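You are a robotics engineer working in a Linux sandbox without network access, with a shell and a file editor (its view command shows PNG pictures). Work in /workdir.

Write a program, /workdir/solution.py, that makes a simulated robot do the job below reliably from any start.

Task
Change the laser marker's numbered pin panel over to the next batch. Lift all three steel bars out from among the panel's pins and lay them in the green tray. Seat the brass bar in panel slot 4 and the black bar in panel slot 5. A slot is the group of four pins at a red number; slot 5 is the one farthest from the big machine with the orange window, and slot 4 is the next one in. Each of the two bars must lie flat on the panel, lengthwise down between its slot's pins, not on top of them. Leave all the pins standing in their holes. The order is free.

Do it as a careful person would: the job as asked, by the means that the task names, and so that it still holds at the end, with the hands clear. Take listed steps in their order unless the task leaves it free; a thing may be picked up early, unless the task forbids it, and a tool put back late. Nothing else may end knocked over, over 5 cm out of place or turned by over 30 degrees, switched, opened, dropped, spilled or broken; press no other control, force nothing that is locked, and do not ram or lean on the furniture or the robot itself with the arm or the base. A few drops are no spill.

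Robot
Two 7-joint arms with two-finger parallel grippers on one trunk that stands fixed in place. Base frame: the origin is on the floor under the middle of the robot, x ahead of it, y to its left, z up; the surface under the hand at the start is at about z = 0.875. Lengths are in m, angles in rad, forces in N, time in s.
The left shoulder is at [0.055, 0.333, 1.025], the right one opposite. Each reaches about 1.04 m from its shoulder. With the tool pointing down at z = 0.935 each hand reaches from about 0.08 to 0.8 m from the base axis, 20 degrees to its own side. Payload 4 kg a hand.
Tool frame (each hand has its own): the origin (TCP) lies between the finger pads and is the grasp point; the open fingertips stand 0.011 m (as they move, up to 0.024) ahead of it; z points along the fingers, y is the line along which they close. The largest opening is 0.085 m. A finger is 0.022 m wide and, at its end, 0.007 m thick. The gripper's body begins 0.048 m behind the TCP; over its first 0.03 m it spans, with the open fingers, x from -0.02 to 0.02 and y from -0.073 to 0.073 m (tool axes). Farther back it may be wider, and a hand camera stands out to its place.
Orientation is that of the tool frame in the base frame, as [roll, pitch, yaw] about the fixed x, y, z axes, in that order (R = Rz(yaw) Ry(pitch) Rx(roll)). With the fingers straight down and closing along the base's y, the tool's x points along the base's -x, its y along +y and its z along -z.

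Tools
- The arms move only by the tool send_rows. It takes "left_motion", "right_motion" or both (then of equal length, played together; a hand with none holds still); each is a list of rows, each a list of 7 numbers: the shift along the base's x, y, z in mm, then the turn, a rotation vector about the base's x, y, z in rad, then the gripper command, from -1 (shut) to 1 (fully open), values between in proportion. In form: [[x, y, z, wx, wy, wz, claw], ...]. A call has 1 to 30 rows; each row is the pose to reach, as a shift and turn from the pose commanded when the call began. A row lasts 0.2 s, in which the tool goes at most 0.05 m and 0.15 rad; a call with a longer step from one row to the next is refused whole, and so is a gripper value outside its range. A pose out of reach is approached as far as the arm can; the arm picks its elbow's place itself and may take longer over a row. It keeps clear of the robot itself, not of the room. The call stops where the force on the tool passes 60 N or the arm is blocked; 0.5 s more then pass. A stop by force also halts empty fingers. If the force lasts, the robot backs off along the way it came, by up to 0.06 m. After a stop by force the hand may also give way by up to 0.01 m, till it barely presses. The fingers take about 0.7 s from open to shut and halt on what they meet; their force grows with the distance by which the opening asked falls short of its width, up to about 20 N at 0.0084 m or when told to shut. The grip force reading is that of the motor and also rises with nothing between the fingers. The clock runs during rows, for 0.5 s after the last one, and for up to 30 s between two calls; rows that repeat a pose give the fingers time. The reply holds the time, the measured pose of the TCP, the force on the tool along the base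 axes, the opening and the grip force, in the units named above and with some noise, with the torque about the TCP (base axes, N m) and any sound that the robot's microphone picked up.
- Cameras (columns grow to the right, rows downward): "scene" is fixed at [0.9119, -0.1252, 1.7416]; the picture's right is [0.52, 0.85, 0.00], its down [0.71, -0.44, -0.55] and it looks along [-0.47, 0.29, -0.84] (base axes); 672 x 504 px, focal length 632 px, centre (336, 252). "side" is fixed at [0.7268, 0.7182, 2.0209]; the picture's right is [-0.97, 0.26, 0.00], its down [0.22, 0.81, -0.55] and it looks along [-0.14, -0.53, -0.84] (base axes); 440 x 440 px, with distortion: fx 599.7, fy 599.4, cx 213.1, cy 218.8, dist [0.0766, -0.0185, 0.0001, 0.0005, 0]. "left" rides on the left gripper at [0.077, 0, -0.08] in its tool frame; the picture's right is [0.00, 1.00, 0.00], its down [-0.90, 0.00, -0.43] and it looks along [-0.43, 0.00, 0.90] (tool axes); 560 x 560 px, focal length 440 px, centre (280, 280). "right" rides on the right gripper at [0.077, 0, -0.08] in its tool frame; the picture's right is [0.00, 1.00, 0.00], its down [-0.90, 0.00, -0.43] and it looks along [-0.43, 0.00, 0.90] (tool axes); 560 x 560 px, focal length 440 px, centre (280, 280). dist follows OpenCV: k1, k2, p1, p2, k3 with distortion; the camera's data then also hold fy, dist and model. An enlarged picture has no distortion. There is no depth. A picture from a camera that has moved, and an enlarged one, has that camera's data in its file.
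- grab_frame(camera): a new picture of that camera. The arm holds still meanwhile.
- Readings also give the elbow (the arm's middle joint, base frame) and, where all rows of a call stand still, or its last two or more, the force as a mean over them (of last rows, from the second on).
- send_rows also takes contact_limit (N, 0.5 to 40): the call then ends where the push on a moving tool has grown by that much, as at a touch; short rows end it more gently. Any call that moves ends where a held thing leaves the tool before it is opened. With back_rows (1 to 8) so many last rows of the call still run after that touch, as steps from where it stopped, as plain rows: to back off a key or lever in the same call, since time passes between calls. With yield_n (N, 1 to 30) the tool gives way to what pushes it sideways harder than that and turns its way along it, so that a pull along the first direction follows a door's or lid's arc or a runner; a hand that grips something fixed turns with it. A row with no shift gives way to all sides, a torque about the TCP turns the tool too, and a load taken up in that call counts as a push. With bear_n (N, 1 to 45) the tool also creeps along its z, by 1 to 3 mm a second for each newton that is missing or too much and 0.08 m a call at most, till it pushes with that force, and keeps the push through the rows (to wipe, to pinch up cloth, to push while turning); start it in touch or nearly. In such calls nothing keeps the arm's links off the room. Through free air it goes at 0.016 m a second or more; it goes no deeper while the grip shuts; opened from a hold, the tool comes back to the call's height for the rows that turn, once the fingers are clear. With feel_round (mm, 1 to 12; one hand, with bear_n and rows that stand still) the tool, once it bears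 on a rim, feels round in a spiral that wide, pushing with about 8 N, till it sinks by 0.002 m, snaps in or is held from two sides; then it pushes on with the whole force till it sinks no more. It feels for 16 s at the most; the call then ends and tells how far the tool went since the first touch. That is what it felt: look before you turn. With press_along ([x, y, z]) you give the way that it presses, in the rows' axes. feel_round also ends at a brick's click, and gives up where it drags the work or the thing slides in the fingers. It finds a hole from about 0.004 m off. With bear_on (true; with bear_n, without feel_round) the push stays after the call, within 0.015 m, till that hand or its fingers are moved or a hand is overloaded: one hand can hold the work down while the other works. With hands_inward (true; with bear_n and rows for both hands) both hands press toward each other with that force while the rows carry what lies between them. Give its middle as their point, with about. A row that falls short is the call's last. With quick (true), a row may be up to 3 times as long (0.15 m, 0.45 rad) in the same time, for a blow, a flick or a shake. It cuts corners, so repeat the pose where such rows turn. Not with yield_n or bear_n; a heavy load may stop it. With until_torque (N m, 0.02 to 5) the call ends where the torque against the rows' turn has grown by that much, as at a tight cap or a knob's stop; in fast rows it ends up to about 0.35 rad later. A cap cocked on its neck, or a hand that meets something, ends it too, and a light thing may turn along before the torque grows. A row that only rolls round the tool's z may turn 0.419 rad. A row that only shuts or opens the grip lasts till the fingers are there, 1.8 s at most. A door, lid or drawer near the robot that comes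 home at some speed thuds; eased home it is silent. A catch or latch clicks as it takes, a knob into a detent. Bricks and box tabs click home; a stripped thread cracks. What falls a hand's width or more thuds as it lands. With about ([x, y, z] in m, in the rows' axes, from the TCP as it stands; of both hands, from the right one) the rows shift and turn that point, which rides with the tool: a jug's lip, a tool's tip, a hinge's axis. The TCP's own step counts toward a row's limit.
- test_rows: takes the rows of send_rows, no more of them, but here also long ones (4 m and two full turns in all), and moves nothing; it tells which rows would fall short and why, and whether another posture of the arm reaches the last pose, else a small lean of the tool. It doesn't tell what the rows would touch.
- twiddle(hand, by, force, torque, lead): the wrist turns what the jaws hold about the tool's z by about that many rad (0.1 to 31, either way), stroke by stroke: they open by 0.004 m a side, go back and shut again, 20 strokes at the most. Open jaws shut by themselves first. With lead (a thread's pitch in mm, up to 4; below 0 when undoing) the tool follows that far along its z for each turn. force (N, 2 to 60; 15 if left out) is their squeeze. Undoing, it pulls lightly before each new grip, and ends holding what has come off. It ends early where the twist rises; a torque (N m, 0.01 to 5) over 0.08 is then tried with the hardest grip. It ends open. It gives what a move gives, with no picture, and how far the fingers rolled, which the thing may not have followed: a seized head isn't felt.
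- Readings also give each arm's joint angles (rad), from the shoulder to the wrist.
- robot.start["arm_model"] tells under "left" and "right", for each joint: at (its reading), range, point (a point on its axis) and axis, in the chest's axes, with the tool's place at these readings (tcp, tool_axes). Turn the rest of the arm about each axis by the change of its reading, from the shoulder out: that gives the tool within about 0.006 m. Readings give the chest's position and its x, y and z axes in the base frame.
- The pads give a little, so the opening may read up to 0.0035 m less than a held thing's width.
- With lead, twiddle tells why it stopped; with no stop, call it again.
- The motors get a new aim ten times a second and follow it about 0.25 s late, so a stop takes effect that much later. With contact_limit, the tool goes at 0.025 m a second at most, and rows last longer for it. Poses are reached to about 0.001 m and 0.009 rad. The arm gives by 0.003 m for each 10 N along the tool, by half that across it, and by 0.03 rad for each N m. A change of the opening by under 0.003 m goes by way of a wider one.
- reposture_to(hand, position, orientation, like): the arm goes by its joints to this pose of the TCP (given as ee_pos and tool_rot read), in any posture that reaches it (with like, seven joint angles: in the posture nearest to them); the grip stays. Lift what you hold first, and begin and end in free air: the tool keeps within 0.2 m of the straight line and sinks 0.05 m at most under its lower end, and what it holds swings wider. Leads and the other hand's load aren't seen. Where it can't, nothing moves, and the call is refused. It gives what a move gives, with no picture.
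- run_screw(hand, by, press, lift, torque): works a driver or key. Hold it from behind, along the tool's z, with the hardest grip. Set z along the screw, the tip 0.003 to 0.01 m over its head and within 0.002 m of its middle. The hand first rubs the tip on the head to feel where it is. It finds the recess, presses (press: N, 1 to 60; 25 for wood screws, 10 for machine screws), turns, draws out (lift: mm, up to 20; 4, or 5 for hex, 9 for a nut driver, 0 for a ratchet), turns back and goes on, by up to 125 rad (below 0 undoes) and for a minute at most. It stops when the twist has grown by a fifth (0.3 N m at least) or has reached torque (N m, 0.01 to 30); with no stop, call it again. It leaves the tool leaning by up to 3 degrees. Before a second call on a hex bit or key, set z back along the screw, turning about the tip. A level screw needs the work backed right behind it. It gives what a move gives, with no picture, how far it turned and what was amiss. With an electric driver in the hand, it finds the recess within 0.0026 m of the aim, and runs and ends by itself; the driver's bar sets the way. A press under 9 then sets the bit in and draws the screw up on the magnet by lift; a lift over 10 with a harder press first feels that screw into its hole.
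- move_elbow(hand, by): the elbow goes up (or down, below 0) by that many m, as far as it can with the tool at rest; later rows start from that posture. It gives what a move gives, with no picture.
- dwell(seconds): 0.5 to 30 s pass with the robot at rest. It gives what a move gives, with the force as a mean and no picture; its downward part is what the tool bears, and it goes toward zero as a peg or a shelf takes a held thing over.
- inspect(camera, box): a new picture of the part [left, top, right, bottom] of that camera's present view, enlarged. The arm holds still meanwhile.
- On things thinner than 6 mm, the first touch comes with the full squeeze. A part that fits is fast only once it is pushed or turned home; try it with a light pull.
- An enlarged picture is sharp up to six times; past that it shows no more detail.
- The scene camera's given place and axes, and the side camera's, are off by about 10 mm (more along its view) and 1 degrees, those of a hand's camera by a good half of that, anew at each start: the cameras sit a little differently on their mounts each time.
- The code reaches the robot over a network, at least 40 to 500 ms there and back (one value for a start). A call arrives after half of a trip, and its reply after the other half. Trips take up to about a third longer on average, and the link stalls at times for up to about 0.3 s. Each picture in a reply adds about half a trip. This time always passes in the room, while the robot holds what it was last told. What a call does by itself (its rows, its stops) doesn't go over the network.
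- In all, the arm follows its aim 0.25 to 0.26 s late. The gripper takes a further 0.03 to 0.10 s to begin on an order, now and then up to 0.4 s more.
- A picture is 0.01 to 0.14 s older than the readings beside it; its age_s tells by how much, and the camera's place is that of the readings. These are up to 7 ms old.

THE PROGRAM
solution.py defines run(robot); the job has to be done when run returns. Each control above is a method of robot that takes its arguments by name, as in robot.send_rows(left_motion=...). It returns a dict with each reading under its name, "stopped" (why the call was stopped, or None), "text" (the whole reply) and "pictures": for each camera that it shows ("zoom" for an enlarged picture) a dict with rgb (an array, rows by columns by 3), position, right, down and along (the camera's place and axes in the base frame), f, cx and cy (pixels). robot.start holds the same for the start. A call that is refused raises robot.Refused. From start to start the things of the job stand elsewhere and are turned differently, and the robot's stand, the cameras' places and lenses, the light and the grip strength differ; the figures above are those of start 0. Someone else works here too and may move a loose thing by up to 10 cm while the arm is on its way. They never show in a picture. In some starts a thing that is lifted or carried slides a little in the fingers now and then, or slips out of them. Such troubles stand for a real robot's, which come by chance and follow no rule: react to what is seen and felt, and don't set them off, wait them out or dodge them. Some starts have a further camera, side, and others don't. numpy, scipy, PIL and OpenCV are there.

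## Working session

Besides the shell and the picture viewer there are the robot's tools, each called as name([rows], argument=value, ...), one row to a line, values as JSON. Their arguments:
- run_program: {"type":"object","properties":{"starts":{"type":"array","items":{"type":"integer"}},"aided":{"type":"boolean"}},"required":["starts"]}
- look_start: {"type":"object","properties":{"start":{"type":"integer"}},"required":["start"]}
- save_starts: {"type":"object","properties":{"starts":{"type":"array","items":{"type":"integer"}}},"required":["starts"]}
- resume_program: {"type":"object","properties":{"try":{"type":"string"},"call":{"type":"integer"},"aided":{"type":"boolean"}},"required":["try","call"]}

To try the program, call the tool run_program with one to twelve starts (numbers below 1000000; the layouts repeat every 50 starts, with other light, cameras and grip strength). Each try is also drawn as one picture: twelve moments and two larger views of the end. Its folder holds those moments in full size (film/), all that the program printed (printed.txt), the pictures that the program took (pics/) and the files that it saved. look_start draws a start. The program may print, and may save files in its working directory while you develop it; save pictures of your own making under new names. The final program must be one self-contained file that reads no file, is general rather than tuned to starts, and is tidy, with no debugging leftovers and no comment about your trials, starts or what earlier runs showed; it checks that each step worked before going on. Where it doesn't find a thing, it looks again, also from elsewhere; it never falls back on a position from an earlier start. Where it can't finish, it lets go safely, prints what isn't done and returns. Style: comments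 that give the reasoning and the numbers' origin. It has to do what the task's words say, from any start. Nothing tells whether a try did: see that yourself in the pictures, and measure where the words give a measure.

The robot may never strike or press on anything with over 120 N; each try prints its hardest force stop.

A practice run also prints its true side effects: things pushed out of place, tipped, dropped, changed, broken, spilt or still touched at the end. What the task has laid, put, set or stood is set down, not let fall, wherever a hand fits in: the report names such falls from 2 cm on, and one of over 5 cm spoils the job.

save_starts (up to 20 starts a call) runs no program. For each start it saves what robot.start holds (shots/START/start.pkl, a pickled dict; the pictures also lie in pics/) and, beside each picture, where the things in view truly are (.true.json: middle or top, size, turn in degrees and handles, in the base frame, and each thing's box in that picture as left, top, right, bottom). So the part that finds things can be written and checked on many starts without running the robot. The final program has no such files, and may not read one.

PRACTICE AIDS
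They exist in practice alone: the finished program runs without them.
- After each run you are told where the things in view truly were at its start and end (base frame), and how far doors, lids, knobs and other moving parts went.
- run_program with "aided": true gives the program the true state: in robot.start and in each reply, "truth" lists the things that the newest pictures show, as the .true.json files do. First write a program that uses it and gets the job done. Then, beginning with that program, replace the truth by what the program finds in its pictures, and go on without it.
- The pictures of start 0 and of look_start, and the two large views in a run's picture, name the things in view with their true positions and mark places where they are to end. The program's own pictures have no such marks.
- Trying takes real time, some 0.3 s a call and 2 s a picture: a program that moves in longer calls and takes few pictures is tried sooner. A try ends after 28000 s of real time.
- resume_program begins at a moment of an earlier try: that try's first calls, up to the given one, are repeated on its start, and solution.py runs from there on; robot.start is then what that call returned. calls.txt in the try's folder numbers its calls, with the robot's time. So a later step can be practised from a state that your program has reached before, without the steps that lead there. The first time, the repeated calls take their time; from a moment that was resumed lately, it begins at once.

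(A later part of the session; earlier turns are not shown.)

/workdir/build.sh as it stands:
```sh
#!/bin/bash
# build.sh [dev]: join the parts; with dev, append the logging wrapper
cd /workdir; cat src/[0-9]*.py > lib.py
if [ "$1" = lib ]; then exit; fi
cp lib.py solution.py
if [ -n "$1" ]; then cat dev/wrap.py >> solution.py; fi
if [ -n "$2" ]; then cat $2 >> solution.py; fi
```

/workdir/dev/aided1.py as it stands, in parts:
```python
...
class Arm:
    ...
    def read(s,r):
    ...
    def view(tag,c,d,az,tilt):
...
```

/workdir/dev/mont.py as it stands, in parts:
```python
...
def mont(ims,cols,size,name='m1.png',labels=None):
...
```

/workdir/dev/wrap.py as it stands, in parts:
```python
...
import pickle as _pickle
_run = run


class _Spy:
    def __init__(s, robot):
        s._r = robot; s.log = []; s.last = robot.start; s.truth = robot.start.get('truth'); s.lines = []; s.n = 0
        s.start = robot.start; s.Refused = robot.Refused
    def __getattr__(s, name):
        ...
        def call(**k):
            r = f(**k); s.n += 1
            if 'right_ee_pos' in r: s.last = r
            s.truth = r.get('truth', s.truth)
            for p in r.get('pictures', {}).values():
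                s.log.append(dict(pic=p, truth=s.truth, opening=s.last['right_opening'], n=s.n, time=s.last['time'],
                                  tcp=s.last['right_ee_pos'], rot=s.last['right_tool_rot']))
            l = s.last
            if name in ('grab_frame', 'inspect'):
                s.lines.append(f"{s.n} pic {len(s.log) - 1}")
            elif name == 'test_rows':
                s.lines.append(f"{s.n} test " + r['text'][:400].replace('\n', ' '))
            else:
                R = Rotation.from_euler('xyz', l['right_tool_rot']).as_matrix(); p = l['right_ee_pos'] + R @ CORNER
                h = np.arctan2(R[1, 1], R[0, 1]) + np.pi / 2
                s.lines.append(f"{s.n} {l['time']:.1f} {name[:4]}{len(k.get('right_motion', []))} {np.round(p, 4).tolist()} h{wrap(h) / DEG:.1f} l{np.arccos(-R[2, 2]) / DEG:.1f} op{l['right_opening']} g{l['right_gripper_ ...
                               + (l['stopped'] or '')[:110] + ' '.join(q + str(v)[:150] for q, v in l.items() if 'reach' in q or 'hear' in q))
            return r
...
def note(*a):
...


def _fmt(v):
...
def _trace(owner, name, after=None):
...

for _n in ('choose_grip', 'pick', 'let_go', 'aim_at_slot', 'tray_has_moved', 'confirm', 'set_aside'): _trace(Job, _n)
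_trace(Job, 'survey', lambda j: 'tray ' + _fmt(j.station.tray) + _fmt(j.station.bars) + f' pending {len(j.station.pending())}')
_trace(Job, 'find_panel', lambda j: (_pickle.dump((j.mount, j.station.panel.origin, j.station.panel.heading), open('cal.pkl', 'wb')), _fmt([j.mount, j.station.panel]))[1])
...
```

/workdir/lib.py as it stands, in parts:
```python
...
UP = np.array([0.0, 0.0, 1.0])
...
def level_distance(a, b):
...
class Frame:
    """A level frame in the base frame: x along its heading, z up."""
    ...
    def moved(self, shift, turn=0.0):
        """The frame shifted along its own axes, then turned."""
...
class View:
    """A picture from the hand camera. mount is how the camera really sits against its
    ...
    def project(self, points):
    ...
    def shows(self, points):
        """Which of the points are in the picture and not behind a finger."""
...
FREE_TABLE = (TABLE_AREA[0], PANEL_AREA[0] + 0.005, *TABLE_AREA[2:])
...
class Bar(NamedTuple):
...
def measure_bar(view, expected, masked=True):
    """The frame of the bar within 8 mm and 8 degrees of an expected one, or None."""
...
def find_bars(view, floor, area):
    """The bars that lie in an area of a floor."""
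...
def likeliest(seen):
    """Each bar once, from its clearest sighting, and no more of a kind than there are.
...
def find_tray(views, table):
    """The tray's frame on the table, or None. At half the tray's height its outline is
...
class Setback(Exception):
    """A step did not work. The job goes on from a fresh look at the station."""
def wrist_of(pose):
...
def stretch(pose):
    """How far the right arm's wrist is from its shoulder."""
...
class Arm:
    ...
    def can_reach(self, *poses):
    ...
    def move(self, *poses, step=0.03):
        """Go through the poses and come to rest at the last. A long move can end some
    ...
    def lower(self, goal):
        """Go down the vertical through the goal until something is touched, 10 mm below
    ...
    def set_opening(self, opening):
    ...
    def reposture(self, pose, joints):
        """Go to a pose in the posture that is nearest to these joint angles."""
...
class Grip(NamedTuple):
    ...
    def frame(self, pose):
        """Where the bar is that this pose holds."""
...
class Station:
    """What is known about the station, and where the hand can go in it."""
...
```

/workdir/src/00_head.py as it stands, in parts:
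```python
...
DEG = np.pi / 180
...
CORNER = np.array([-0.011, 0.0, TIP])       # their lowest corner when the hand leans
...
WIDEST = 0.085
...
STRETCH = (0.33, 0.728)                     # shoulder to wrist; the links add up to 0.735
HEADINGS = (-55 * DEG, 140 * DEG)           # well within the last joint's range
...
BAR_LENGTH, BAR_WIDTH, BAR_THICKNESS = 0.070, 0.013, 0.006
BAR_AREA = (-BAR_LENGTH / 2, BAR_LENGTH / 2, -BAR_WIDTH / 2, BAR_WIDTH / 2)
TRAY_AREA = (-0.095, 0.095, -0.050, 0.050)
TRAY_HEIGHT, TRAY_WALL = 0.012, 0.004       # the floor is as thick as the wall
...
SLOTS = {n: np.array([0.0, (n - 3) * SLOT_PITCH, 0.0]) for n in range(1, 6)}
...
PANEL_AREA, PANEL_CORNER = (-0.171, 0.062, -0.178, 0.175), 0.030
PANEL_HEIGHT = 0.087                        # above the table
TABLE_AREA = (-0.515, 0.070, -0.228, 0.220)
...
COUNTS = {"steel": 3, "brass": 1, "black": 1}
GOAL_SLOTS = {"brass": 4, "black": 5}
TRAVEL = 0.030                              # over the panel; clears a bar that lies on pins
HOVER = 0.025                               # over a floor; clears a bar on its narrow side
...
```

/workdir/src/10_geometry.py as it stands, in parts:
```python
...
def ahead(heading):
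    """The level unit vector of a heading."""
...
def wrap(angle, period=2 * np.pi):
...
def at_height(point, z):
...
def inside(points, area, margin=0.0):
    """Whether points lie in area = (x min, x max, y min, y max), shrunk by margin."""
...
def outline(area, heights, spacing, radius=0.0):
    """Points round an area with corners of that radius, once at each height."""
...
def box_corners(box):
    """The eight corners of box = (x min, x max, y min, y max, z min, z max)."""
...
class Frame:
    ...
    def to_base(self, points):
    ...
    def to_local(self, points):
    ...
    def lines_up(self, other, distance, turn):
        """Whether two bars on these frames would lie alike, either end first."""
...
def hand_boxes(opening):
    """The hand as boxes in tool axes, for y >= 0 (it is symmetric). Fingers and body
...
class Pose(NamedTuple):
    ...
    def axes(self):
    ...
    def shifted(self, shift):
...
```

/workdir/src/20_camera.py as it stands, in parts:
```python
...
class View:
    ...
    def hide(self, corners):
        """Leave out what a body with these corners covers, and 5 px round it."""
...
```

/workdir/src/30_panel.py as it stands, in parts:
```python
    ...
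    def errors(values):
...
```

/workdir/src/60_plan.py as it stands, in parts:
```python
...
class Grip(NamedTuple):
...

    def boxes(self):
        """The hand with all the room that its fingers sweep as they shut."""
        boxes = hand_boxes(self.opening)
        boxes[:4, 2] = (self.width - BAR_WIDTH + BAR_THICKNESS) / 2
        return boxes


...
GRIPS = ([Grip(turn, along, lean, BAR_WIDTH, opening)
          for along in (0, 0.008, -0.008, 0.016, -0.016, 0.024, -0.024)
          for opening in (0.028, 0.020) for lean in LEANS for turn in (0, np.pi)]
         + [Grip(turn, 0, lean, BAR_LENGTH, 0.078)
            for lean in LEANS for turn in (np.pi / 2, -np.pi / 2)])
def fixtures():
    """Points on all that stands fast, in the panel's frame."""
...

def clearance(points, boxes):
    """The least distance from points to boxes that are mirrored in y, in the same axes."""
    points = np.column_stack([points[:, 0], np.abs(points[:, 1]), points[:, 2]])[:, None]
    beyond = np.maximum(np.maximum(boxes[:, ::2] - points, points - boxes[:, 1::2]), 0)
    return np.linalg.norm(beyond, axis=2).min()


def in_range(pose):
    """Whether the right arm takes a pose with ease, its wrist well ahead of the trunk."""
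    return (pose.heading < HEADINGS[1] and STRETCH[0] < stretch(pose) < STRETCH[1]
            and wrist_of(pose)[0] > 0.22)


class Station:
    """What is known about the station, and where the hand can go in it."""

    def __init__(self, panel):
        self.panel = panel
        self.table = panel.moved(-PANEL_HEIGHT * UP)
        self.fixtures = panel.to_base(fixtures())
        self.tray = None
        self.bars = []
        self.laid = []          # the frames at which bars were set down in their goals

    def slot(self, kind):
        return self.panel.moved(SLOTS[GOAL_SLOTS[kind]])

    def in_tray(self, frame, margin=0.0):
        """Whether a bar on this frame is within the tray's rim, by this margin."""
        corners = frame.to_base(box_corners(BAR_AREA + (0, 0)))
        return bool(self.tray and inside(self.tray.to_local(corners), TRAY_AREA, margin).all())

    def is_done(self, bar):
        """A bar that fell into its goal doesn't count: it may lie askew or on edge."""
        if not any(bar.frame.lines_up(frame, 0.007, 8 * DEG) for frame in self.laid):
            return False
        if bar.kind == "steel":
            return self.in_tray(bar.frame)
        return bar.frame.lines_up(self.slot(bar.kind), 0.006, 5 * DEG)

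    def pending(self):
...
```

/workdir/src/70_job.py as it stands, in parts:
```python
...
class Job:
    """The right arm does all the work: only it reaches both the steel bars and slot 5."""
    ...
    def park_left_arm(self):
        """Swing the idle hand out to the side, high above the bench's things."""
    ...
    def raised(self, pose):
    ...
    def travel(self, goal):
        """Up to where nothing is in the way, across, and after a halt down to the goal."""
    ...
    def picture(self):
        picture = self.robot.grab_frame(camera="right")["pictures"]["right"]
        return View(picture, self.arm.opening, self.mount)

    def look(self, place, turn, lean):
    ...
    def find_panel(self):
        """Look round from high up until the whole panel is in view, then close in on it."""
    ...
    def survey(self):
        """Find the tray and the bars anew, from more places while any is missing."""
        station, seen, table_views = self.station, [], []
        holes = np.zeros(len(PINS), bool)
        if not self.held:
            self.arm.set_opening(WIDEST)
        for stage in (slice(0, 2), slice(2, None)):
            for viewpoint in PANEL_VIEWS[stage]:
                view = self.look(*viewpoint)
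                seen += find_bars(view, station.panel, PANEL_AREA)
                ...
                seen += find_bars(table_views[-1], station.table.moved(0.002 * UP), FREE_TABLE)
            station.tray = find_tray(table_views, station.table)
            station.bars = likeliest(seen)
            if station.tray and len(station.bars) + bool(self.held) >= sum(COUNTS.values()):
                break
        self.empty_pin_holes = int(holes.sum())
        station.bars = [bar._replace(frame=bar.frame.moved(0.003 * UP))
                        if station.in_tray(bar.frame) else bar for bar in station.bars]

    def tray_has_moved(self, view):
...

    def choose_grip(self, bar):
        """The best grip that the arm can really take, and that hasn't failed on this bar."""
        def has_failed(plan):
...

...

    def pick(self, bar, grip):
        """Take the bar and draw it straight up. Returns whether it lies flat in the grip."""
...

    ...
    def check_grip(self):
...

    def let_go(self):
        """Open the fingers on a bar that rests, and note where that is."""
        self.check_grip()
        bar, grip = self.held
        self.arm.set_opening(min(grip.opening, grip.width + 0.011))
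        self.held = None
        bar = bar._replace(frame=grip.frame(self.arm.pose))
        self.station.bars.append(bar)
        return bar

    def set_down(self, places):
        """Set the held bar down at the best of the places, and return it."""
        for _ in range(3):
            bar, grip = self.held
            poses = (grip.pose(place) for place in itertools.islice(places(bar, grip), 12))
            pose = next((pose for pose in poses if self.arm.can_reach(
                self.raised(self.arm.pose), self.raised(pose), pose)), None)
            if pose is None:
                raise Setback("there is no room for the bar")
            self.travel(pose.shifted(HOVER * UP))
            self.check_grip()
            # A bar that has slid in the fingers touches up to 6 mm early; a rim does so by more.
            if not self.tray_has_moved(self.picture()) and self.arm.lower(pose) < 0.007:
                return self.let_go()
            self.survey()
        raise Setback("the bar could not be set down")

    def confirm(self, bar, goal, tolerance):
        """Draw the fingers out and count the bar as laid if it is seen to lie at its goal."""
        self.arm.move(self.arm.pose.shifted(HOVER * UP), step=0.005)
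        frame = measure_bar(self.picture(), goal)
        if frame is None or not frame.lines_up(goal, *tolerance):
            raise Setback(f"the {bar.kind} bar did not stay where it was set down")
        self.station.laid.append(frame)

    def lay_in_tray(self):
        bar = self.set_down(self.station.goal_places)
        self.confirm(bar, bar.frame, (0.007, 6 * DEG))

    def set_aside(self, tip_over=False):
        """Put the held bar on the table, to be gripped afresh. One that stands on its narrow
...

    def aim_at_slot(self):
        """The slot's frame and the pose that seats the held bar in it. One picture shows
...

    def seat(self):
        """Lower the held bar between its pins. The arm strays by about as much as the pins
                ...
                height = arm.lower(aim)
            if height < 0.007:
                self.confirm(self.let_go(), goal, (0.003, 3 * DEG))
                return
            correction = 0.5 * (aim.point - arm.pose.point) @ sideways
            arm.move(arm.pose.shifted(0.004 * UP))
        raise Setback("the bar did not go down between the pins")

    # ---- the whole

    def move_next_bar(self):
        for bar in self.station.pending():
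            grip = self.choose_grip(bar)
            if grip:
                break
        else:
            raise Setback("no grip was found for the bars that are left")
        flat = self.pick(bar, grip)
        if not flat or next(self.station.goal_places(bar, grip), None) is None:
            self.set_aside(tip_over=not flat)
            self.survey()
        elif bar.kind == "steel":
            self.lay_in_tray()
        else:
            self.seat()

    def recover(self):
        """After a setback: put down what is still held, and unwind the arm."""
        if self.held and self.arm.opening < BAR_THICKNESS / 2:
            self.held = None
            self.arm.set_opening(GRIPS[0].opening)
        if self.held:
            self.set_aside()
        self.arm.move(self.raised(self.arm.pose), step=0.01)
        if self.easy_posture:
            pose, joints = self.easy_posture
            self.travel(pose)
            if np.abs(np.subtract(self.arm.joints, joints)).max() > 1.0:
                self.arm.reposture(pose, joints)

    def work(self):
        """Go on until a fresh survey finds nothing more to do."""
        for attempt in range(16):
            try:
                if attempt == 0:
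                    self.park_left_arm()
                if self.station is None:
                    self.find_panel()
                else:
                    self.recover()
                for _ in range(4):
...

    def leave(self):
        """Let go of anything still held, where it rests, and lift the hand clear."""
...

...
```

```bash
cd /workdir && grep -v '^# tray_has_moved .V. -> False' runs/009_start26/trace.txt | awk 'NR>0' | sed -n '/^360 /,$p' | grep -E '^#|left the' | grep -v ' test ' | cut -c1-420 | grep -v measure_bar | head -50; echo; sed -n '/^305 /,/^310 /p' runs/009_start26/trace.txt | cut -c1-200; grep -B6 'row 10 (right hand): the held' runs/009_start26/trace.txt | cut -c1-200;  grep -B6 'the held' runs/009_start20/trace.txt | cut -c1-200
```

```text
# lower [P([0.506, 0.0601, 0.8765],45.0,46)] -> 0.0004
# let_go [] -> steelF([0.5071, 0.0596, 0.8767],45.0)r0.23
# set_aside [] -> None
# survey tray F([0.397, -0.0574, 0.8755],111.0)[blackF([0.5554, 0.0345, 0.8775],113.0)r0.57 steelF([0.3772, -0.015, 0.8805],125.0)r0.55 brassF([0.4712, 0.1158, 0.8775],189.0)r0.46 steelF([0.4118, -0.0991, 0.8805],125.0)r0.38 steelF([0.503, 0.0571, 0.8775],45.0)r0.22] pending 3 -> None
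# choose_grip [steelF([0.503, 0.0571, 0.8775],45.0)r0.22] -> G(t90 a0 l25 o0.078)
# lower [P([0.5064, 0.0602, 0.8679],135.0,25)] -> -0.0011
# pick [steelF([0.503, 0.0571, 0.8775],45.0)r0.22 G(t90 a0 l25 o0.078)] -> True
# lower [P([0.4087, -0.0208, 0.8732],21.0,25)] -> 0.0000
# let_go [] -> steelF([0.4076, -0.0209, 0.8805],-69.0)r0.22
# confirm [steelF([0.4076, -0.0209, 0.8805],-69.0)r0.22 F([0.4076, -0.0209, 0.8805],-69.0) [0.0070 0.1047]] -> None
# choose_grip [blackF([0.5554, 0.0345, 0.8775],113.0)r0.57] -> G(t0 a0 l46 o0.028)
# lower [P([0.5539, 0.0348, 0.8771],112.0,46)] -> -0.0006
# pick [blackF([0.5554, 0.0345, 0.8775],113.0)r0.57 G(t0 a0 l46 o0.028)] -> True
# aim_at_slot [] -> [F([0.6361, 0.3331, 0.9625],45.0) P([0.6374, 0.3334, 0.9625],45.0,46)]
# lower [P([0.6374, 0.3334, 0.9625],45.0,46)] -> 0.0086
# lower [P([0.6378, 0.333, 0.9625],45.0,46)] -> -0.0002
# let_go [] -> blackF([0.6362, 0.3326, 0.962],44.8)r0.57
# confirm [blackF([0.6362, 0.3326, 0.962],44.8)r0.57 F([0.6361, 0.3331, 0.9625],45.0) [0.0030 0.0524]] -> None
# choose_grip [brassF([0.4712, 0.1158, 0.8775],189.0)r0.46] -> G(t180 a0 l46 o0.028)
# lower [P([0.4716, 0.1159, 0.8771],8.0,46)] -> -0.0029
# pick [brassF([0.4712, 0.1158, 0.8775],189.0)r0.46 G(t180 a0 l46 o0.028)] -> True
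419 1142.3 send12 [0.569, 0.1488, 0.9944] h36.3 l46.0 op0.0 g28.2 F[1.1, -1.6, -0.9] j[0.9, 0.5, 0.1, 1.6, 0.4, 0.3, -0.6] stopped in row 10 (right hand): the held thing left the tool; the commanded pose is now the measured oneheardthud
# aim_at_slot RAISED Setback('stopped in row 10 (right hand): the held thing left the tool; the commanded pose is now the measured one')
# survey tray F([0.397, -0.0574, 0.8755],111.0)[blackF([0.6353, 0.3322, 0.9625],45.0)r0.68 steelF([0.4048, -0.0214, 0.8805],109.0)r0.53 steelF([0.3765, -0.0143, 0.8805],125.0)r0.47 steelF([0.4118, -0.0991, 0.8805],125.0)r0.39] pending 0 -> None

305 850.0 send19 [0.4747, 0.1193, 0.8744] h45.1 l46.1 op0.0284 g0.1 F[-0.1, 0.3, 0.6] j[1.4, 0.7, 0.8, 2.1, -2.3, 0.5, 2.0] stopped in row 18 (right hand): the force on the tool changed by as much as 
# lower [P([0.4731, 0.1198, 0.8771],45.5,46)] -> -0.0027
306 850.9 send2 [0.4748, 0.1191, 0.8749] h45.1 l46.1 op0.0127 g35.2 F[1.7, -0.4, 1.3] j[1.4, 0.7, 0.8, 2.1, -2.3, 0.5, 2.0] 
307 853.1 send8 [0.474, 0.1184, 0.889] h45.1 l45.9 op0.0127 g35.1 F[-0.4, 0.0, 0.2] j[1.4, 0.6, 0.8, 2.1, -2.2, 0.4, 2.0] 
# pick [brassF([0.4719, 0.1194, 0.8775],45.0)r0.63 G(t0 a0 l46 o0.028)] -> True
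308 854.9 send11 [0.4759, 0.1202, 0.9642] h45.1 l46.4 op0.0 g25.1 F[-0.4, 0.6, 1.5] j[1.2, 0.4, 0.4, 2.0, -1.5, 0.1, 1.4] stopped in row 4 (right hand): the held thing left the tool; the commanded pos
# aim_at_slot RAISED Setback('stopped in row 4 (right hand): the held thing left the tool; the commanded pose is now the measured one')
309 856.0 send2 [0.4756, 0.1193, 0.962] h45.1 l46.2 op0.0281 g0.1 F[-0.3, 0.2, 0.3] j[1.2, 0.4, 0.4, 2.0, -1.5, 0.1, 1.4] 
310 857.7 send6 [0.4747, 0.12, 0.9924] h45.1 l46.5 op0.0281 g0.1 F[-0.2, -0.1, -0.8] j[1.4, 0.4, 0.7, 1.9, -1.2, 0.2, 1.0] 
# tray_has_moved [V] -> False
416 1136.6 send19 [0.4725, 0.1152, 0.8742] h8.3 l46.2 op0.0279 g0.1 F[-0.8, -0.2, 1.2] j[1.7, 0.8, 0.8, 1.8, 0.6, 0.3, -1.5] stopped in row 17 (right hand): the force on the tool changed by as much as
# lower [P([0.4716, 0.1159, 0.8771],8.0,46)] -> -0.0029
417 1137.6 send2 [0.4724, 0.115, 0.8746] h8.3 l46.2 op0.0126 g34.9 F[0.5, -0.2, 1.2] j[1.7, 0.8, 0.8, 1.8, 0.6, 0.3, -1.5] 
418 1139.8 send8 [0.4724, 0.1149, 0.89] h8.2 l46.3 op0.0126 g34.6 F[0.6, -0.4, -0.6] j[1.7, 0.7, 0.8, 1.8, 0.6, 0.3, -1.5] 
# pick [brassF([0.4712, 0.1158, 0.8775],189.0)r0.46 G(t180 a0 l46 o0.028)] -> True
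419 1142.3 send12 [0.569, 0.1488, 0.9944] h36.3 l46.0 op0.0 g28.2 F[1.1, -1.6, -0.9] j[0.9, 0.5, 0.1, 1.6, 0.4, 0.3, -0.6] stopped in row 10 (right hand): the held thing left the tool; the commanded p
# aim_at_slot RAISED Setback('stopped in row 10 (right hand): the held thing left the tool; the commanded pose is now the measured one')
41 pic 13
# measure_bar [V F([0.8605, 0.1098, 0.9618],45.0)] -> F([0.8596, 0.1104, 0.9618],45.5)
# tray_has_moved [V] -> False
42 97.6 send20 [0.859, 0.1082, 0.9619] h45.3 l45.9 op0.0277 g0.0 F[0.1, -1.0, 1.0] j[0.3, 1.2, -0.5, 0.5, 0.2, 0.8, 0.4] stopped in row 19 (right hand): the force on the tool changed by as much as was
# lower [P([0.8597, 0.1105, 0.9614],45.5,46)] -> 0.0005
43 98.7 send2 [0.8591, 0.1096, 0.9622] h45.2 l46.0 op0.0127 g29.9 F[-0.2, 0.3, 0.7] j[0.3, 1.2, -0.5, 0.5, 0.2, 0.8, 0.4] 
44 101.3 send8 [0.8591, 0.1098, 0.976] h45.3 l45.9 op0.0 g24.2 F[-0.4, -0.5, 0.4] j[0.3, 1.2, -0.5, 0.4, 0.2, 0.8, 0.4] stopped in row 8 (right hand): the held thing left the tool; the commanded pose 
# pick RAISED Setback('stopped in row 8 (right hand): the held thing left the tool; the commanded pose is now the measured one')
```

```bash
cd /workdir && cat dev/mont.py && cat > dev/ld.py <<'E'
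import sys,pickle; sys.path[:0]=['/workdir','/workdir/dev']
from lib import *
import lib
from mont import mont
def load(run):
    log=pickle.load(open(f'/workdir/runs/{run}/log.pkl','rb')); m,o,h=pickle.load(open(f'/workdir/runs/{run}/cal.pkl','rb'))
    st=Station(Frame(o,h))
    return log,[View(e['pic'],e['opening'],m) for e in log],st
def crop(v,p,r=70):
    u=np.round(v.project(np.array(p,float))).astype(int)
    im=np.pad(v.rgb.astype(np.uint8),((400,400),(400,400),(0,0)))
    u=np.clip(u,-300,860)+400
    return im[u[1]-r:u[1]+r,u[0]-r:u[0]+r]
E
cat > dev/a1.py <<'E'
from ld import *
log,V,st=load('009_start26')
ims=[];lab=[]
for p,lo,hi in (((0.467,0.244,0.881),419,500),((0.5412,0.108,0.878),259,305)):
  for i,(e,v) in enumerate(zip(log,V)):
    if lo<e['n']<hi and v.shows(np.array([p]))[0]:
        lib.LEAST_RATING=0.05
        b=[x for x in find_bars(v,st.table.moved(0.002*UP),FREE_TABLE) if level_distance(x.frame.origin,p)<0.015]
        ims.append(crop(v,p,100)); lab.append(f"{i} "+' '.join(f"{x.kind[:3]}{x.rating:.2f}" for x in b))
mont(ims,5,250,'m1.png',lab)
E
cd dev && python a1.py
```

```text
import cv2,numpy as np
def mont(ims,cols,size,name='m1.png',labels=None):
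    o=[]
    for i,im in enumerate(ims):
        if im.ndim==2: im=np.dstack([im]*3)
        s=size/max(im.shape[:2]); im=cv2.resize(np.ascontiguousarray(im[:,:,::-1]).astype(np.uint8),None,fx=s,fy=s,interpolation=cv2.INTER_AREA if s<1 else cv2.INTER_CUBIC)
        c=np.zeros((size,size,3),np.uint8); c[:im.shape[0],:im.shape[1]]=im[:size,:size]
        if labels: cv2.putText(c,str(labels[i]),(3,16),0,.5,(0,0,0),3); cv2.putText(c,str(labels[i]),(3,16),0,.5,(0,255,255),1)
        o.append(c)
    while len(o)%cols: o.append(o[0]*0)
    cv2.imwrite('/workdir/'+name,np.vstack([np.hstack(o[i:i+cols]) for i in range(0,len(o),cols)]))
```

View /workdir/m1.png

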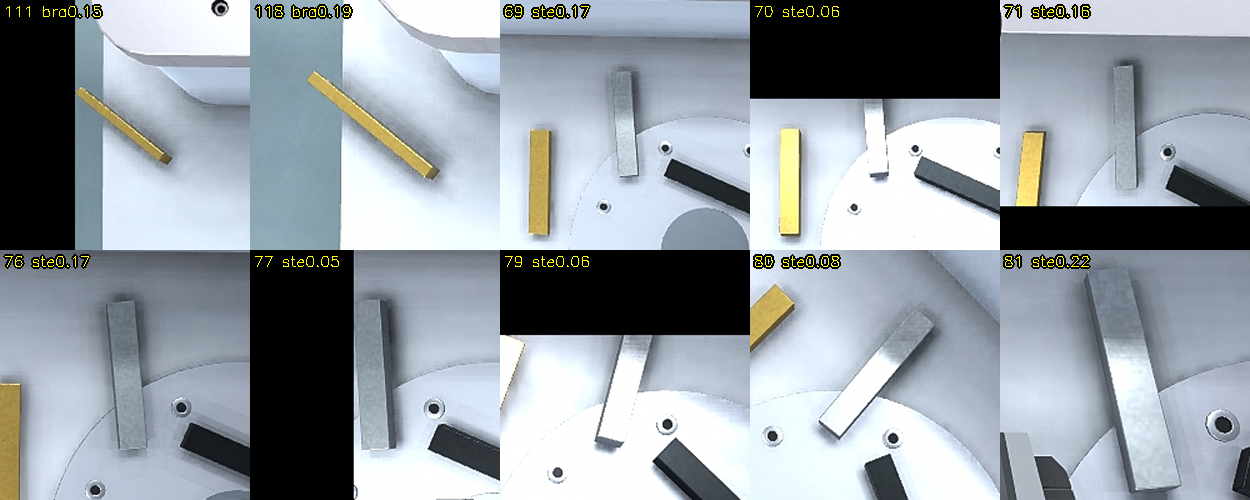

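```bash
cd /workdir && cp -r src dev/src_v1 && python - <<'E'
import re
p='src/60_plan.py'; s=open(p).read()
head=s[:s.index('def clearance')]
head=head.replace('''    def boxes(self):
        """The hand with all the room that its fingers sweep as they shut."""
        boxes = hand_boxes(self.opening)
''','''    def letting_go(self):
        """The same grip with the fingers just 3.5 mm off the bar on either side."""
        return self._replace(opening=self.width + 0.007)

    def boxes(self):
        """The hand with all the room that its fingers sweep as they shut."""
        boxes = hand_boxes(self.opening)
''')
body='''def clearance(points, boxes):
    """The least distance from a set of points, or from each of a stack of sets, to boxes
    that are mirrored in y, in the same axes."""
    points = np.where([False, True, False], np.abs(points), points)[..., None, :]
    beyond = np.maximum(np.maximum(boxes[:, ::2] - points, points - boxes[:, 1::2]), 0)
    return np.sqrt((beyond ** 2).sum(axis=-1).min(axis=(-2, -1)))


def in_range(pose):
    """Whether the right arm takes a pose with ease, its wrist well ahead of the trunk."""
    return (pose.heading < HEADINGS[1] and STRETCH[0] < stretch(pose) < STRETCH[1]
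            and wrist_of(pose)[0] > 0.22)


def room_for_hand(grip, frame, obstacles):
    """How near the hand comes to the obstacles with a bar on this frame; 0 out of range."""
    pose = grip.pose(frame)
    if not (in_range(pose) and in_range(pose.shifted(TRAVEL * UP))):
        return 0.0
    return clearance((obstacles - pose.tcp) @ pose.axes, grip.boxes())


def room_for_bar(frame, obstacles):
    return clearance(frame.to_local(obstacles), np.array([BAR_AREA + (0, 0.02)]))


def fits(grip, frame, obstacles, margin):
    return room_for_hand(grip, frame, obstacles) > margin and room_for_bar(frame, obstacles) > margin


def bar_points(frame):
    return frame.to_base(outline(BAR_AREA, [0.002, 0.008], 0.005))


class Station:
    """What is known about the station."""

    def __init__(self, panel):
        self.panel = panel
        self.table = panel.moved(-PANEL_HEIGHT * UP)
        self.fixtures = panel.to_base(fixtures())
        self.tray = None
        self.bars = []
        self.laid = []          # the frames at which bars were set down in their goals

    def slot(self, kind):
        return self.panel.moved(SLOTS[GOAL_SLOTS[kind]])

    def in_tray(self, frame, margin=0.0):
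        """Whether a bar on this frame is within the tray's rim, by this margin."""
        corners = frame.to_base(box_corners(BAR_AREA + (0, 0)))
        return bool(self.tray and inside(self.tray.to_local(corners), TRAY_AREA, margin).all())

    def move_tray(self, tray):
        """Note the tray's place. If it was moved, what was laid in it has gone along."""
        old = self.tray
        if old and not old.lines_up(tray, 0.005, 4 * DEG):
            turn = wrap(tray.heading - old.heading, np.pi)
            new = Frame(tray.origin, old.heading + turn)
            self.laid = [Frame(new.to_base(old.to_local(frame.origin)), frame.heading + turn)
                         if self.in_tray(frame) else frame for frame in self.laid]
        self.tray = tray

    def is_done(self, bar):
        """A bar that fell into its goal doesn't count: it may lie askew or on edge."""
        if not any(bar.frame.lines_up(frame, 0.007, 8 * DEG) for frame in self.laid):
            return False
        if bar.kind == "steel":
            return self.in_tray(bar.frame)
        return bar.frame.lines_up(self.slot(bar.kind), 0.006, 5 * DEG)

    def done(self, kind):
        return sum(bar.kind == kind and self.is_done(bar) for bar in self.bars)

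    def pending(self):
        """The bars still to be moved. Those on the panel come first, to clear the slots."""
        return sorted((bar for bar in self.bars if not self.is_done(bar)),
                      key=lambda bar: (-round(bar.frame.origin[2] - self.panel.origin[2], 1),
                                       bar.kind != "steel"))

    def forget(self, bar):
        self.bars = [other for other in self.bars if other is not bar]
        self.laid = [frame for frame in self.laid if not frame.lines_up(bar.frame, 0.007, 8 * DEG)]

    def obstacles(self, without=None):
        points = [self.fixtures]
        if self.tray:
            for area in (TRAY_AREA, np.add(TRAY_AREA, TRAY_WALL * np.array([1, -1, 1, -1]))):
                points.append(self.tray.to_base(outline(area, [0.006, TRAY_HEIGHT], 0.005)))
        return np.vstack(points + [bar_points(bar.frame) for bar in self.bars if bar is not without])


class Planner:
    """Finds grips and places for one bar, with the other things as they lie now."""

    def __init__(self, station, bar):
        self.station, self.bar = station, bar
        self.obstacles = station.obstacles(without=bar)
        self.known_places = {}

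    def goal_places(self, grip):
        """The frames in its goal at which this grip can set the bar down, best first."""
        grip = grip.letting_go()
        if grip not in self.known_places:
            search = self.slot_places if self.bar.kind in GOAL_SLOTS else self.tray_places
            self.known_places[grip] = search(grip)
        return self.known_places[grip]

    def slot_places(self, grip):
        frame = self.station.slot(self.bar.kind).moved([0, 0, 0], -grip.turn)
        # The pins leave the bar only 1.2 mm a side.
        free = (grip.width == BAR_WIDTH and room_for_hand(grip, frame, self.obstacles) > 0.003
                and room_for_bar(frame, self.obstacles) > 0.0005)
        return [frame] if free else []

    def tray_places(self, grip):
        station, tray = self.station, self.station.tray
        if tray is None:
            return []

        def cost(frame):
            """Bars lie best across the tray, and the arm is neither folded nor twisted."""
            pose = grip.pose(frame)
            return (abs(wrap(frame.heading - tray.heading - np.pi / 2, np.pi)) / (30 * DEG)
                    + abs(tray.to_local(frame.origin)[1]) / 0.03
                    + max(0.42 - stretch(pose), 0) / 0.04 + abs(pose.heading - 60 * DEG) / (60 * DEG))

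        frames = [tray.moved([x, y, TRAY_WALL + 0.001], turn)
                  for x in np.linspace(-0.06, 0.06, 9) for y in np.linspace(-0.018, 0.018, 5)
                  for turn in np.arange(0, 360, 15) * DEG]
        frames = sorted((frame for frame in frames if station.in_tray(frame, TRAY_WALL + 0.008)), key=cost)
        frames = list(itertools.islice((f for f in frames if fits(grip, f, self.obstacles, 0.005)), 150))
        if not frames:
            return []
        # Prefer places that leave room for the bars still to come, with 3 mm more for errors.
        # follows[j, i] says that a bar can go to place j while one lies at place i.
        bars = np.array([bar_points(frame) for frame in frames])
        follows = np.array([np.minimum(room_for_hand(grip, frame, bars), room_for_bar(frame, bars)) > 0.008
                            for frame in frames])
        room_for = follows.any(axis=0).astype(int) + (follows @ follows & follows).any(axis=0)
        to_come = COUNTS["steel"] - 1 - station.done("steel")
        return [frames[k] for k in np.argsort(-np.minimum(room_for, to_come), kind="stable")]

    def last_grip(self):
        """The best grip that would take the bar to its goal from a free place, or None."""
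        return next((grip for grip in GRIPS if self.goal_places(grip)), None)

    def spare_places(self, grip):
        """Free places on the table, nearest first, where there is room to tip the bar over
        and to take it with its last grip."""
        table, last = self.station.table, self.last_grip() or GRIPS[0]
        roomy = last._replace(opening=max(last.opening, 0.060))
        frames = [table.moved([x, y, 0.001], turn)
                  for x in np.arange(TABLE_AREA[0] + 0.07, PANEL_AREA[0] - 0.06, 0.02)
                  for y in np.arange(TABLE_AREA[2] + 0.07, TABLE_AREA[3] - 0.07, 0.02)
                  for turn in np.arange(0, 360, 45) * DEG]
        for frame in sorted(frames, key=lambda f: level_distance(f.origin, self.bar.frame.origin)
                            + 0.02 * abs(wrap(grip.pose(f).heading - table.heading))):
            if (not self.station.in_tray(frame, -0.04) and fits(grip, frame, self.obstacles, 0.008)
                    and any(fits(roomy, frame.moved([0, 0, 0], turn), self.obstacles, 0.008)
                            for turn in (0, np.pi))):
                yield frame

    def plans(self):
        """Ways to move the bar, best first, as the grip, the place and whether that is its
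        goal. Where no grip suits both ends of the way, it goes by way of a spare place."""
        room = {grip: room_for_hand(grip, self.bar.frame, self.obstacles) for grip in GRIPS}
        for least, most in ((0.004, np.inf), (0.0015, 0.004)):
            grips = [grip for grip in GRIPS if least < room[grip] <= most]
            for grip in grips:
                for place in self.goal_places(grip)[:2]:
                    yield grip, place, True
            for grip in grips if self.last_grip() else ():
                for place in itertools.islice(self.spare_places(grip), 2):
                    yield grip, place, False
'''
open(p,'w').write(head+body)

p='src/70_job.py'; s=open(p).read()
a=s.index('    def choose_grip'); b=s.index('    def pick')
s=s[:a]+'''    def choose_plan(self, bar):
        """The best plan that the arm can really follow, with a grip that hasn't failed twice."""
        def has_failed(grip):
            pose = grip.pose(bar.frame)
            return sum(level_distance(pose.point, other.point) < 0.005
                       and abs(pose.heading - other.heading) < 10 * DEG for other in self.tried) > 1

        plans = (plan for plan in Planner(self.station, bar).plans() if not has_failed(plan[0]))
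        for grip, place, is_goal in itertools.islice(plans, 30):
            start, end = grip.pose(bar.frame), grip.pose(place)
            if self.arm.can_reach(self.raised(self.arm.pose), self.raised(start), start,
                                  self.raised(start), self.raised(end), end):
                return grip, place, is_goal
        return None

'''+s[b:]
a=s.index('    def let_go'); b=s.index('    def aim_at_slot')
s=s[:a]+'''    def let_go(self):
        """Open the fingers on a bar that rests, and return it as it lies now."""
        self.check_grip()
        bar, grip = self.held
        self.arm.set_opening(grip.letting_go().opening)
        self.held = None
        bar = bar._replace(frame=grip.frame(self.arm.pose))
        self.station.bars.append(bar)
        return bar

    def set_down(self, place):
        pose = self.held[1].pose(place)
        self.travel(pose.shifted(HOVER * UP))
        self.check_grip()
        if self.tray_has_moved(self.picture()):
            raise Setback("the tray is no longer where it was")
        # A bar that has slid in the fingers touches up to 6 mm early; a rim does so by more.
        if self.arm.lower(pose) > 0.007:
            raise Setback("the bar came down on something")
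        return self.let_go()

    def see_lying(self, goal, distance, turn):
        """Draw the fingers out and return the bar's frame, if it is seen to lie at its goal."""
        self.arm.move(self.arm.pose.shifted(HOVER * UP), step=0.005)
        frame = measure_bar(self.picture(), goal)
        if frame is None or not frame.lines_up(goal, distance, turn):
            raise Setback("the bar did not stay where it was set down")
        return frame

    def lay_in_tray(self, place):
        self.station.laid.append(self.see_lying(self.set_down(place).frame, 0.007, 6 * DEG))

    def set_aside(self, places):
        """Put the held bar on the table, to be gripped afresh. One that stands on its narrow
        side is pushed over near its top, upwards as well, since that edge rises as it tips."""
        arm, grip = self.arm, self.held[1]
        on_edge = arm.opening < BAR_THICKNESS + 0.002
        for place in itertools.islice(places, 12):
            pose = grip.pose(place)
            if arm.can_reach(self.raised(arm.pose), self.raised(pose), pose):
                break
        else:
            raise Setback("there is no room to set the bar down")
        self.set_down(place)
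        if on_edge:
            here, sideways = arm.pose, ahead(arm.pose.heading + np.pi / 2)
            arm.move(here.shifted(0.008 * UP), here.shifted(0.008 * (UP + sideways)),
                     here.shifted(0.013 * UP + 0.017 * sideways), step=0.003)

'''+s[b:]
s=s.replace('''            if height < 0.007:
                self.confirm(self.let_go(), goal, (0.003, 3 * DEG))
                return
            correction = 0.5 * (aim.point - arm.pose.point) @ sideways
            arm.move(arm.pose.shifted(0.004 * UP))
        raise Setback("the bar did not go down between the pins")
''','''            if height < 0.007:
                break
            correction = 0.5 * (aim.point - arm.pose.point) @ sideways
            arm.move(arm.pose.shifted(0.004 * UP))
        else:
            raise Setback("the bar did not go down between the pins")
        floor = min(arm.pose.point[2], pose.point[2] + 0.001)
        self.let_go()
        frame = self.see_lying(goal, 0.004, 3 * DEG)
        # Feel its top with the shut fingertips: with one end on a pin it is 5 mm too high.
        arm.set_opening(0.0)
        if arm.lower(pose._replace(point=at_height(goal.origin, floor + BAR_THICKNESS))) > 0.003:
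            raise Setback("the bar does not lie flat in its slot")
        self.station.laid.append(frame)
''')
a=s.index('    def move_next_bar'); b=s.index('    def leave')
s=s[:a]+'''    def move_next_bar(self):
        for bar in self.station.pending():
            plan = self.choose_plan(bar)
            if plan:
                break
        else:
            raise Setback("no grip was found for the bars that are left")
        grip, place, is_goal = plan
        flat = self.pick(bar, grip)
        if not flat or not is_goal:
            self.set_aside(Planner(self.station, bar).spare_places(grip) if is_goal else [place])
            self.survey()
        elif bar.kind == "steel":
            self.lay_in_tray(place)
        else:
            self.seat()

    def recover(self):
        """After a setback: get the hand up and the arm unwound, look again, and put down
        what is still held."""
        if self.held and self.arm.opening < BAR_THICKNESS / 2:
            self.held = None
            self.arm.set_opening(GRIPS[0].opening)
        self.arm.move(self.raised(self.arm.pose), step=0.01)
        if self.easy_posture:
            pose, joints = self.easy_posture
            self.travel(pose)
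            if np.abs(np.subtract(self.arm.joints, joints)).max() > 1.0:
                self.arm.reposture(pose, joints)
        if self.held:
            self.survey()
            self.set_aside(Planner(self.station, self.held[0]).spare_places(self.held[1]))

    def work(self):
        """Go on until a fresh survey finds nothing more to do."""
        for attempt in range(16):
            try:
                if attempt == 0:
                    self.park_left_arm()
                if self.station is None:
                    self.find_panel()
                else:
                    self.recover()
                for _ in range(4):
                    self.survey()
                    if not self.station.pending():
                        return
                    for _ in range(12):
                        if self.station.pending():
                            self.move_next_bar()
            except (Setback, self.robot.Refused) as setback:
                print(f"Setback: {setback}")

'''+s[b:]
s=s.replace('''            station.tray = find_tray(table_views, station.table)
            station.bars = likeliest(seen)
            if station.tray and len(station.bars) + bool(self.held) >= sum(COUNTS.values()):
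                break
''','''            tray = find_tray(table_views, station.table)
            station.bars = likeliest(seen)
            if tray and len(station.bars) + bool(self.held) >= sum(COUNTS.values()):
                break
        if tray:
            station.move_tray(tray)
''')
s=s.replace('''        return View(picture, self.arm.opening, self.mount)
''','''        view = View(picture, self.arm.opening, self.mount)
        if self.held:
            view.hide(self.held[1].frame(self.arm.pose).to_base(AROUND_BAR))
        return view
''') if False else s
open(p,'w').write(s)

p='dev/wrap.py'; s=open(p).read()
s=s.replace("('choose_grip', 'pick', 'let_go', 'aim_at_slot', 'tray_has_moved', 'confirm', 'set_aside')","('choose_plan', 'pick', 'let_go', 'aim_at_slot', 'see_lying', 'set_aside')")
s=s.replace("            r = f(**k); s.n += 1\n","            r = (INJECT(s, f, k) if INJECT and name == 'send_rows' else f(**k)); s.n += 1\n")
s=s.replace("_run = run\n","_run = run\nINJECT = None\nJOB = []\n_init = Job.__init__\nJob.__init__ = lambda j, r: (JOB.append(j), _init(j, r))[1]\n")
s=s.replace("_trace(Job, 'survey', lambda j: 'tray ' + _fmt(j.station.tray) + _fmt(j.station.bars) + f' pending {len(j.station.pending())}')",
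"""def _truth():
    t = SPY.bars
    return ' TRUE ' + ' '.join(f"{k}{np.round(v[0], 4).tolist()}{v[1]:.0f}" for k, v in t.items()) if t else ''


_trace(Job, 'survey', lambda j: 'tray ' + _fmt(j.station.tray) + _fmt(j.station.bars) + f' pending {len(j.station.pending())}')""")
open(p,'w').write(s)
E
python - <<'E'
import json,glob
f=sorted(glob.glob('/workdir/shots/0/pics/*scene*.true.json'))[0]
d=json.load(open(f)); print(type(d)); print([x for x in (d if isinstance(d,list) else d.get('things',d)) if 'bar' in str(x)][:2])
E
cat dev/t4.py | head -30
```

```text
<class 'dict'>
[{'name': 'steel bar', 'centre': [0.69, 0.215, 0.965], 'size': [0.013, 0.07, 0.006], 'yaw': 135.0, 'tilt': 0, 'foot_top_z': [0.962, 0.968], 'box': [440, 329, 494, 350]}, {'name': 'brass bar', 'centre': [0.474, 0.049, 0.878], 'size': [0.013, 0.07, 0.006], 'yaw': 135.0, 'tilt': 0, 'foot_top_z': [0.875, 0.881], 'box': [263, 297, 309, 315]}]
import sys,pickle,time; sys.path[:0]=['/workdir','/workdir/dev']
from lib import *
from mont import mont
STARTS=(1,4,10,14,19,22,26,29)
def load(s,run='007'):
    L=pickle.load(open(f'/workdir/runs/{run}_start{s}/log.pkl','rb'))
    V=[View(l['pic'],l['opening'],np.zeros(6)) for l in L[:5]]
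    m=match_panel(V[0],.962); p=m[0]; S=[]
    for v in V[1:]:
        m=match_panel(v,.962,p); S.append((v,*m[1:]))
    mount,panel,e=calibrate(S,p)
    return L,mount,panel,e,S
if __name__=='__main__':
  ims=[]
  for s in STARTS:
    L,mount,panel,e,S=load(s)
    tp=Frame(panel.origin+UP*PIN_HEIGHT,panel.heading)
    v=View(L[-1]['pic'],L[-1]['opening'],mount); y=SLOTS[5][1]; area=(-.035,.035,y-.0175,y+.0175); scale=.00008
    im=v.from_above(v.rgb,tp,area,scale).copy()
    for p in PINS: cv2.circle(im,(int(round((p[0]-area[0])/scale*16)),int(round((p[1]-area[2])/scale*16))),int(.003/scale*16),(255,0,255),1,cv2.LINE_AA,4)
    ims.append(im)
    out=[]
    for i in (1,2,3,4,5,6):
        v=View(L[i]['pic'],L[i]['opening'],mount); m=match_panel(v,panel.origin[2],panel)
        if m: out.append(np.round((panel.to_local(v.on_level(m[2],panel.origin[2]))-m[1]).mean(0)[:2]*1000,2).tolist())
    print(s,out)
  cv2.imwrite('m1.png',np.vstack([np.hstack(ims[i:i+2]) for i in range(0,8,2)])[:,:,::-1])
```

```bash
cd /workdir && python - <<'E'
p='dev/wrap.py'; s=open(p).read()
a=s.index("def _truth"); b=s.index("_trace(Job, 'survey'")
s=s[:a]+s[b:]
open(p,'w').write(s)
E
cat > dev/inject.py <<'E'


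# ---- development only: open the fingers by chance during a carry, to practise the recovery
_rng = None
_state = dict(held=None, at=None, rows=0, drops=0)
P_DROP, MAX_DROPS, SEED, CHEAT = 0.7, 5, 1, True


def INJECT(s, f, k):
    global _rng
    if _rng is None:
        _rng = np.random.default_rng([SEED, int(abs(s.start['right_ee_pos'][1]) * 1e4), int(s.start['pictures']['scene']['position'][0] * 1e4)])
    job = JOB[0]
    rows = k.get('right_motion')
    if not job.held or rows is None or rows[-1][6] > -0.99:
        return f(**k)
    if _state['held'] is not job.held:
        _state.update(held=job.held, rows=0, at=int(_rng.uniform(2, 46)) if _rng.random() < P_DROP and _state['drops'] < MAX_DROPS else None)
    n = _state['rows']; _state['rows'] += len(rows)
    if _state['at'] is None or _state['at'] >= n + len(rows):
        return f(**k)
    j = max(_state['at'] - n - 1, 0); _state['at'] = None; _state['drops'] += 1
    claw = 2 * (s.last['right_opening'] + 0.006) / WIDEST - 1
    k = dict(k); k['right_motion'] = [list(r) for r in rows[:j]] + [list(r[:6]) + [claw] for r in (rows[j:j + 3] + [rows[-1]] * 3)[:3]]
    f(**k)
    r = dict(f(right_motion=[[0, 0, 0, 0, 0, 0, -1]] * 2))
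    r['stopped'] = 'injected: the held thing left the tool'
    R = Rotation.from_euler('xyz', r['right_tool_rot']).as_matrix()
    note('DROP', job.held[0].kind, 'at', np.round(job.station.panel.to_local(r['right_ee_pos'] + R @ CORNER), 3).tolist())
    return r


def _true_bars(first):
    out = []
    for e in SPY.log[first:]:
        for t in (e['truth'].get('things', []) if isinstance(e['truth'], dict) else e['truth'] or []):
            if t['name'].endswith(' bar') and not any(np.linalg.norm(np.subtract(t['centre'], o['centre'])) < 0.003 for o in out):
                out.append(t)
    return out


_survey = Job.survey


def _survey2(job):
    first = len(SPY.log)
    _survey(job)
    st = job.station
    for t in _true_bars(first):
        c = np.array(t['centre']); kind = t['name'].split()[0]
        hit = [b for b in st.bars if level_distance(b.frame.origin, c) < 0.008 and abs(b.frame.origin[2] - c[2]) < 0.03]
        loc = st.panel.to_local(c)
        if not hit or not st.is_done(hit[0]):
            note('TRUE', kind, np.round(loc, 3).tolist(), 'yaw', t['yaw'] - 135, 'tilt', t['tilt'], t['foot_top_z'], _fmt(hit[0].rating) if hit else 'MISS', f'pics {first}-{len(SPY.log)}')
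        if not hit and CHEAT and not job.held and c[2] > 0.87:
            z = st.panel.origin[2] if c[2] > 0.95 else st.table.origin[2] + 0.002
            st.bars.append(Bar(kind, Frame(at_height(c, z), (t['yaw'] - 90) * DEG), 0.0))


Job.survey = _survey2
_measure = measure_bar


def measure_bar(view, expected, masked=True):
    r = _measure(view, expected, masked)
    if r is None and CHEAT and masked:
        for t in _true_bars(len(SPY.log) - 1):
            if level_distance(t['centre'], expected.origin) < 0.008:
                note('HOVERMISS', f'pic {len(SPY.log) - 1}')
                return Frame(at_height(t['centre'], expected.origin[2]), expected.heading + wrap((t['yaw'] - 90) * DEG - expected.heading, np.pi))
    return r
E
./build.sh dev dev/inject.py && python - <<'E'
import sys,time; sys.path[:0]=['/workdir/dev']
from ld import *
for run,tray in (('009_start26',([0.397, -0.0574, 0.8755],111)),('008_start0',([0.3572, -0.0094, 0.8751],82.5))):
    log,V,st=load(run)
    st.tray=Frame(tray[0],tray[1]*DEG)
    st.bars=[Bar('steel',st.panel.moved(SLOTS[n]),.5) for n in (2,3,4)]+[Bar('brass',st.table.moved([-.265,.107,.002]),.5),Bar('black',st.table.moved([-.265,0.01,.002]),.5)]
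    for i in range(5):
        b=st.pending()[0]; t=time.time()
        g,pl,goal=next(Planner(st,b).plans())
        print(b.kind,g,np.round(st.tray.to_local(pl.origin),3),round((pl.heading-st.tray.heading)/DEG),goal,round(time.time()-t,1))
        st.forget(b); st.bars.append(b._replace(frame=pl)); st.laid.append(pl)
    t=time.time(); print(np.round(st.table.to_local(next(Planner(st,st.bars[0]).spare_places(GRIPS[0])).origin),3),time.time()-t)
E
python -c "
import pickle;d=pickle.load(open('/workdir/shots/0/start.pkl','rb'));print([k for k in d if 'tru' in k])"; grep -n "truth" dev/t7.py | head -3
```

```text
steel Grip(turn=0, along=0, lean=0.8028514559173916, width=0.013, opening=0.028) [0.045 0.    0.005] 15 True 4.5
steel Grip(turn=0, along=0, lean=0.8028514559173916, width=0.013, opening=0.028) [-0.045 -0.018  0.005] 345 True 0.9
steel Grip(turn=0, along=0, lean=0.8028514559173916, width=0.013, opening=0.028) [-0.     0.018  0.005] 15 True 0.7
brass Grip(turn=0, along=0, lean=0.8028514559173916, width=0.013, opening=0.028) [ 0.213 -0.392  0.087] -66 True 0.2
black Grip(turn=0, along=0, lean=0.8028514559173916, width=0.013, opening=0.028) [ 0.279 -0.363  0.087] -66 True 0.2
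[-0.325  0.062  0.001] 0.9983334541320801
steel Grip(turn=0, along=0, lean=0.8028514559173916, width=0.013, opening=0.028) [0.    0.    0.005] 45 True 1.0
steel Grip(turn=0, along=0, lean=0.8028514559173916, width=0.013, opening=0.028) [ 0.045 -0.009  0.005] 30 True 0.6
steel Grip(turn=0, along=0, lean=0.8028514559173916, width=0.013, opening=0.028) [-0.045  0.     0.005] 30 True 0.6
brass Grip(turn=0, along=0, lean=0.8028514559173916, width=0.013, opening=0.028) [ 0.262 -0.297  0.087] -38 True 0.2
black Grip(turn=0, along=0, lean=0.8028514559173916, width=0.013, opening=0.028) [ 0.306 -0.241  0.087] -38 True 0.2
[-0.305  0.082  0.001] 6.884779691696167
[]
5:def truth_bars(l):
6:    return [(t['name'][:5],np.array(t['centre']),(t['yaw']+90)*DEG,t['tilt']) for t in l['truth'] if t['name'].endswith(' bar')]
13:            for b in truth_bars(l): T[tuple(b[1])]=b
```

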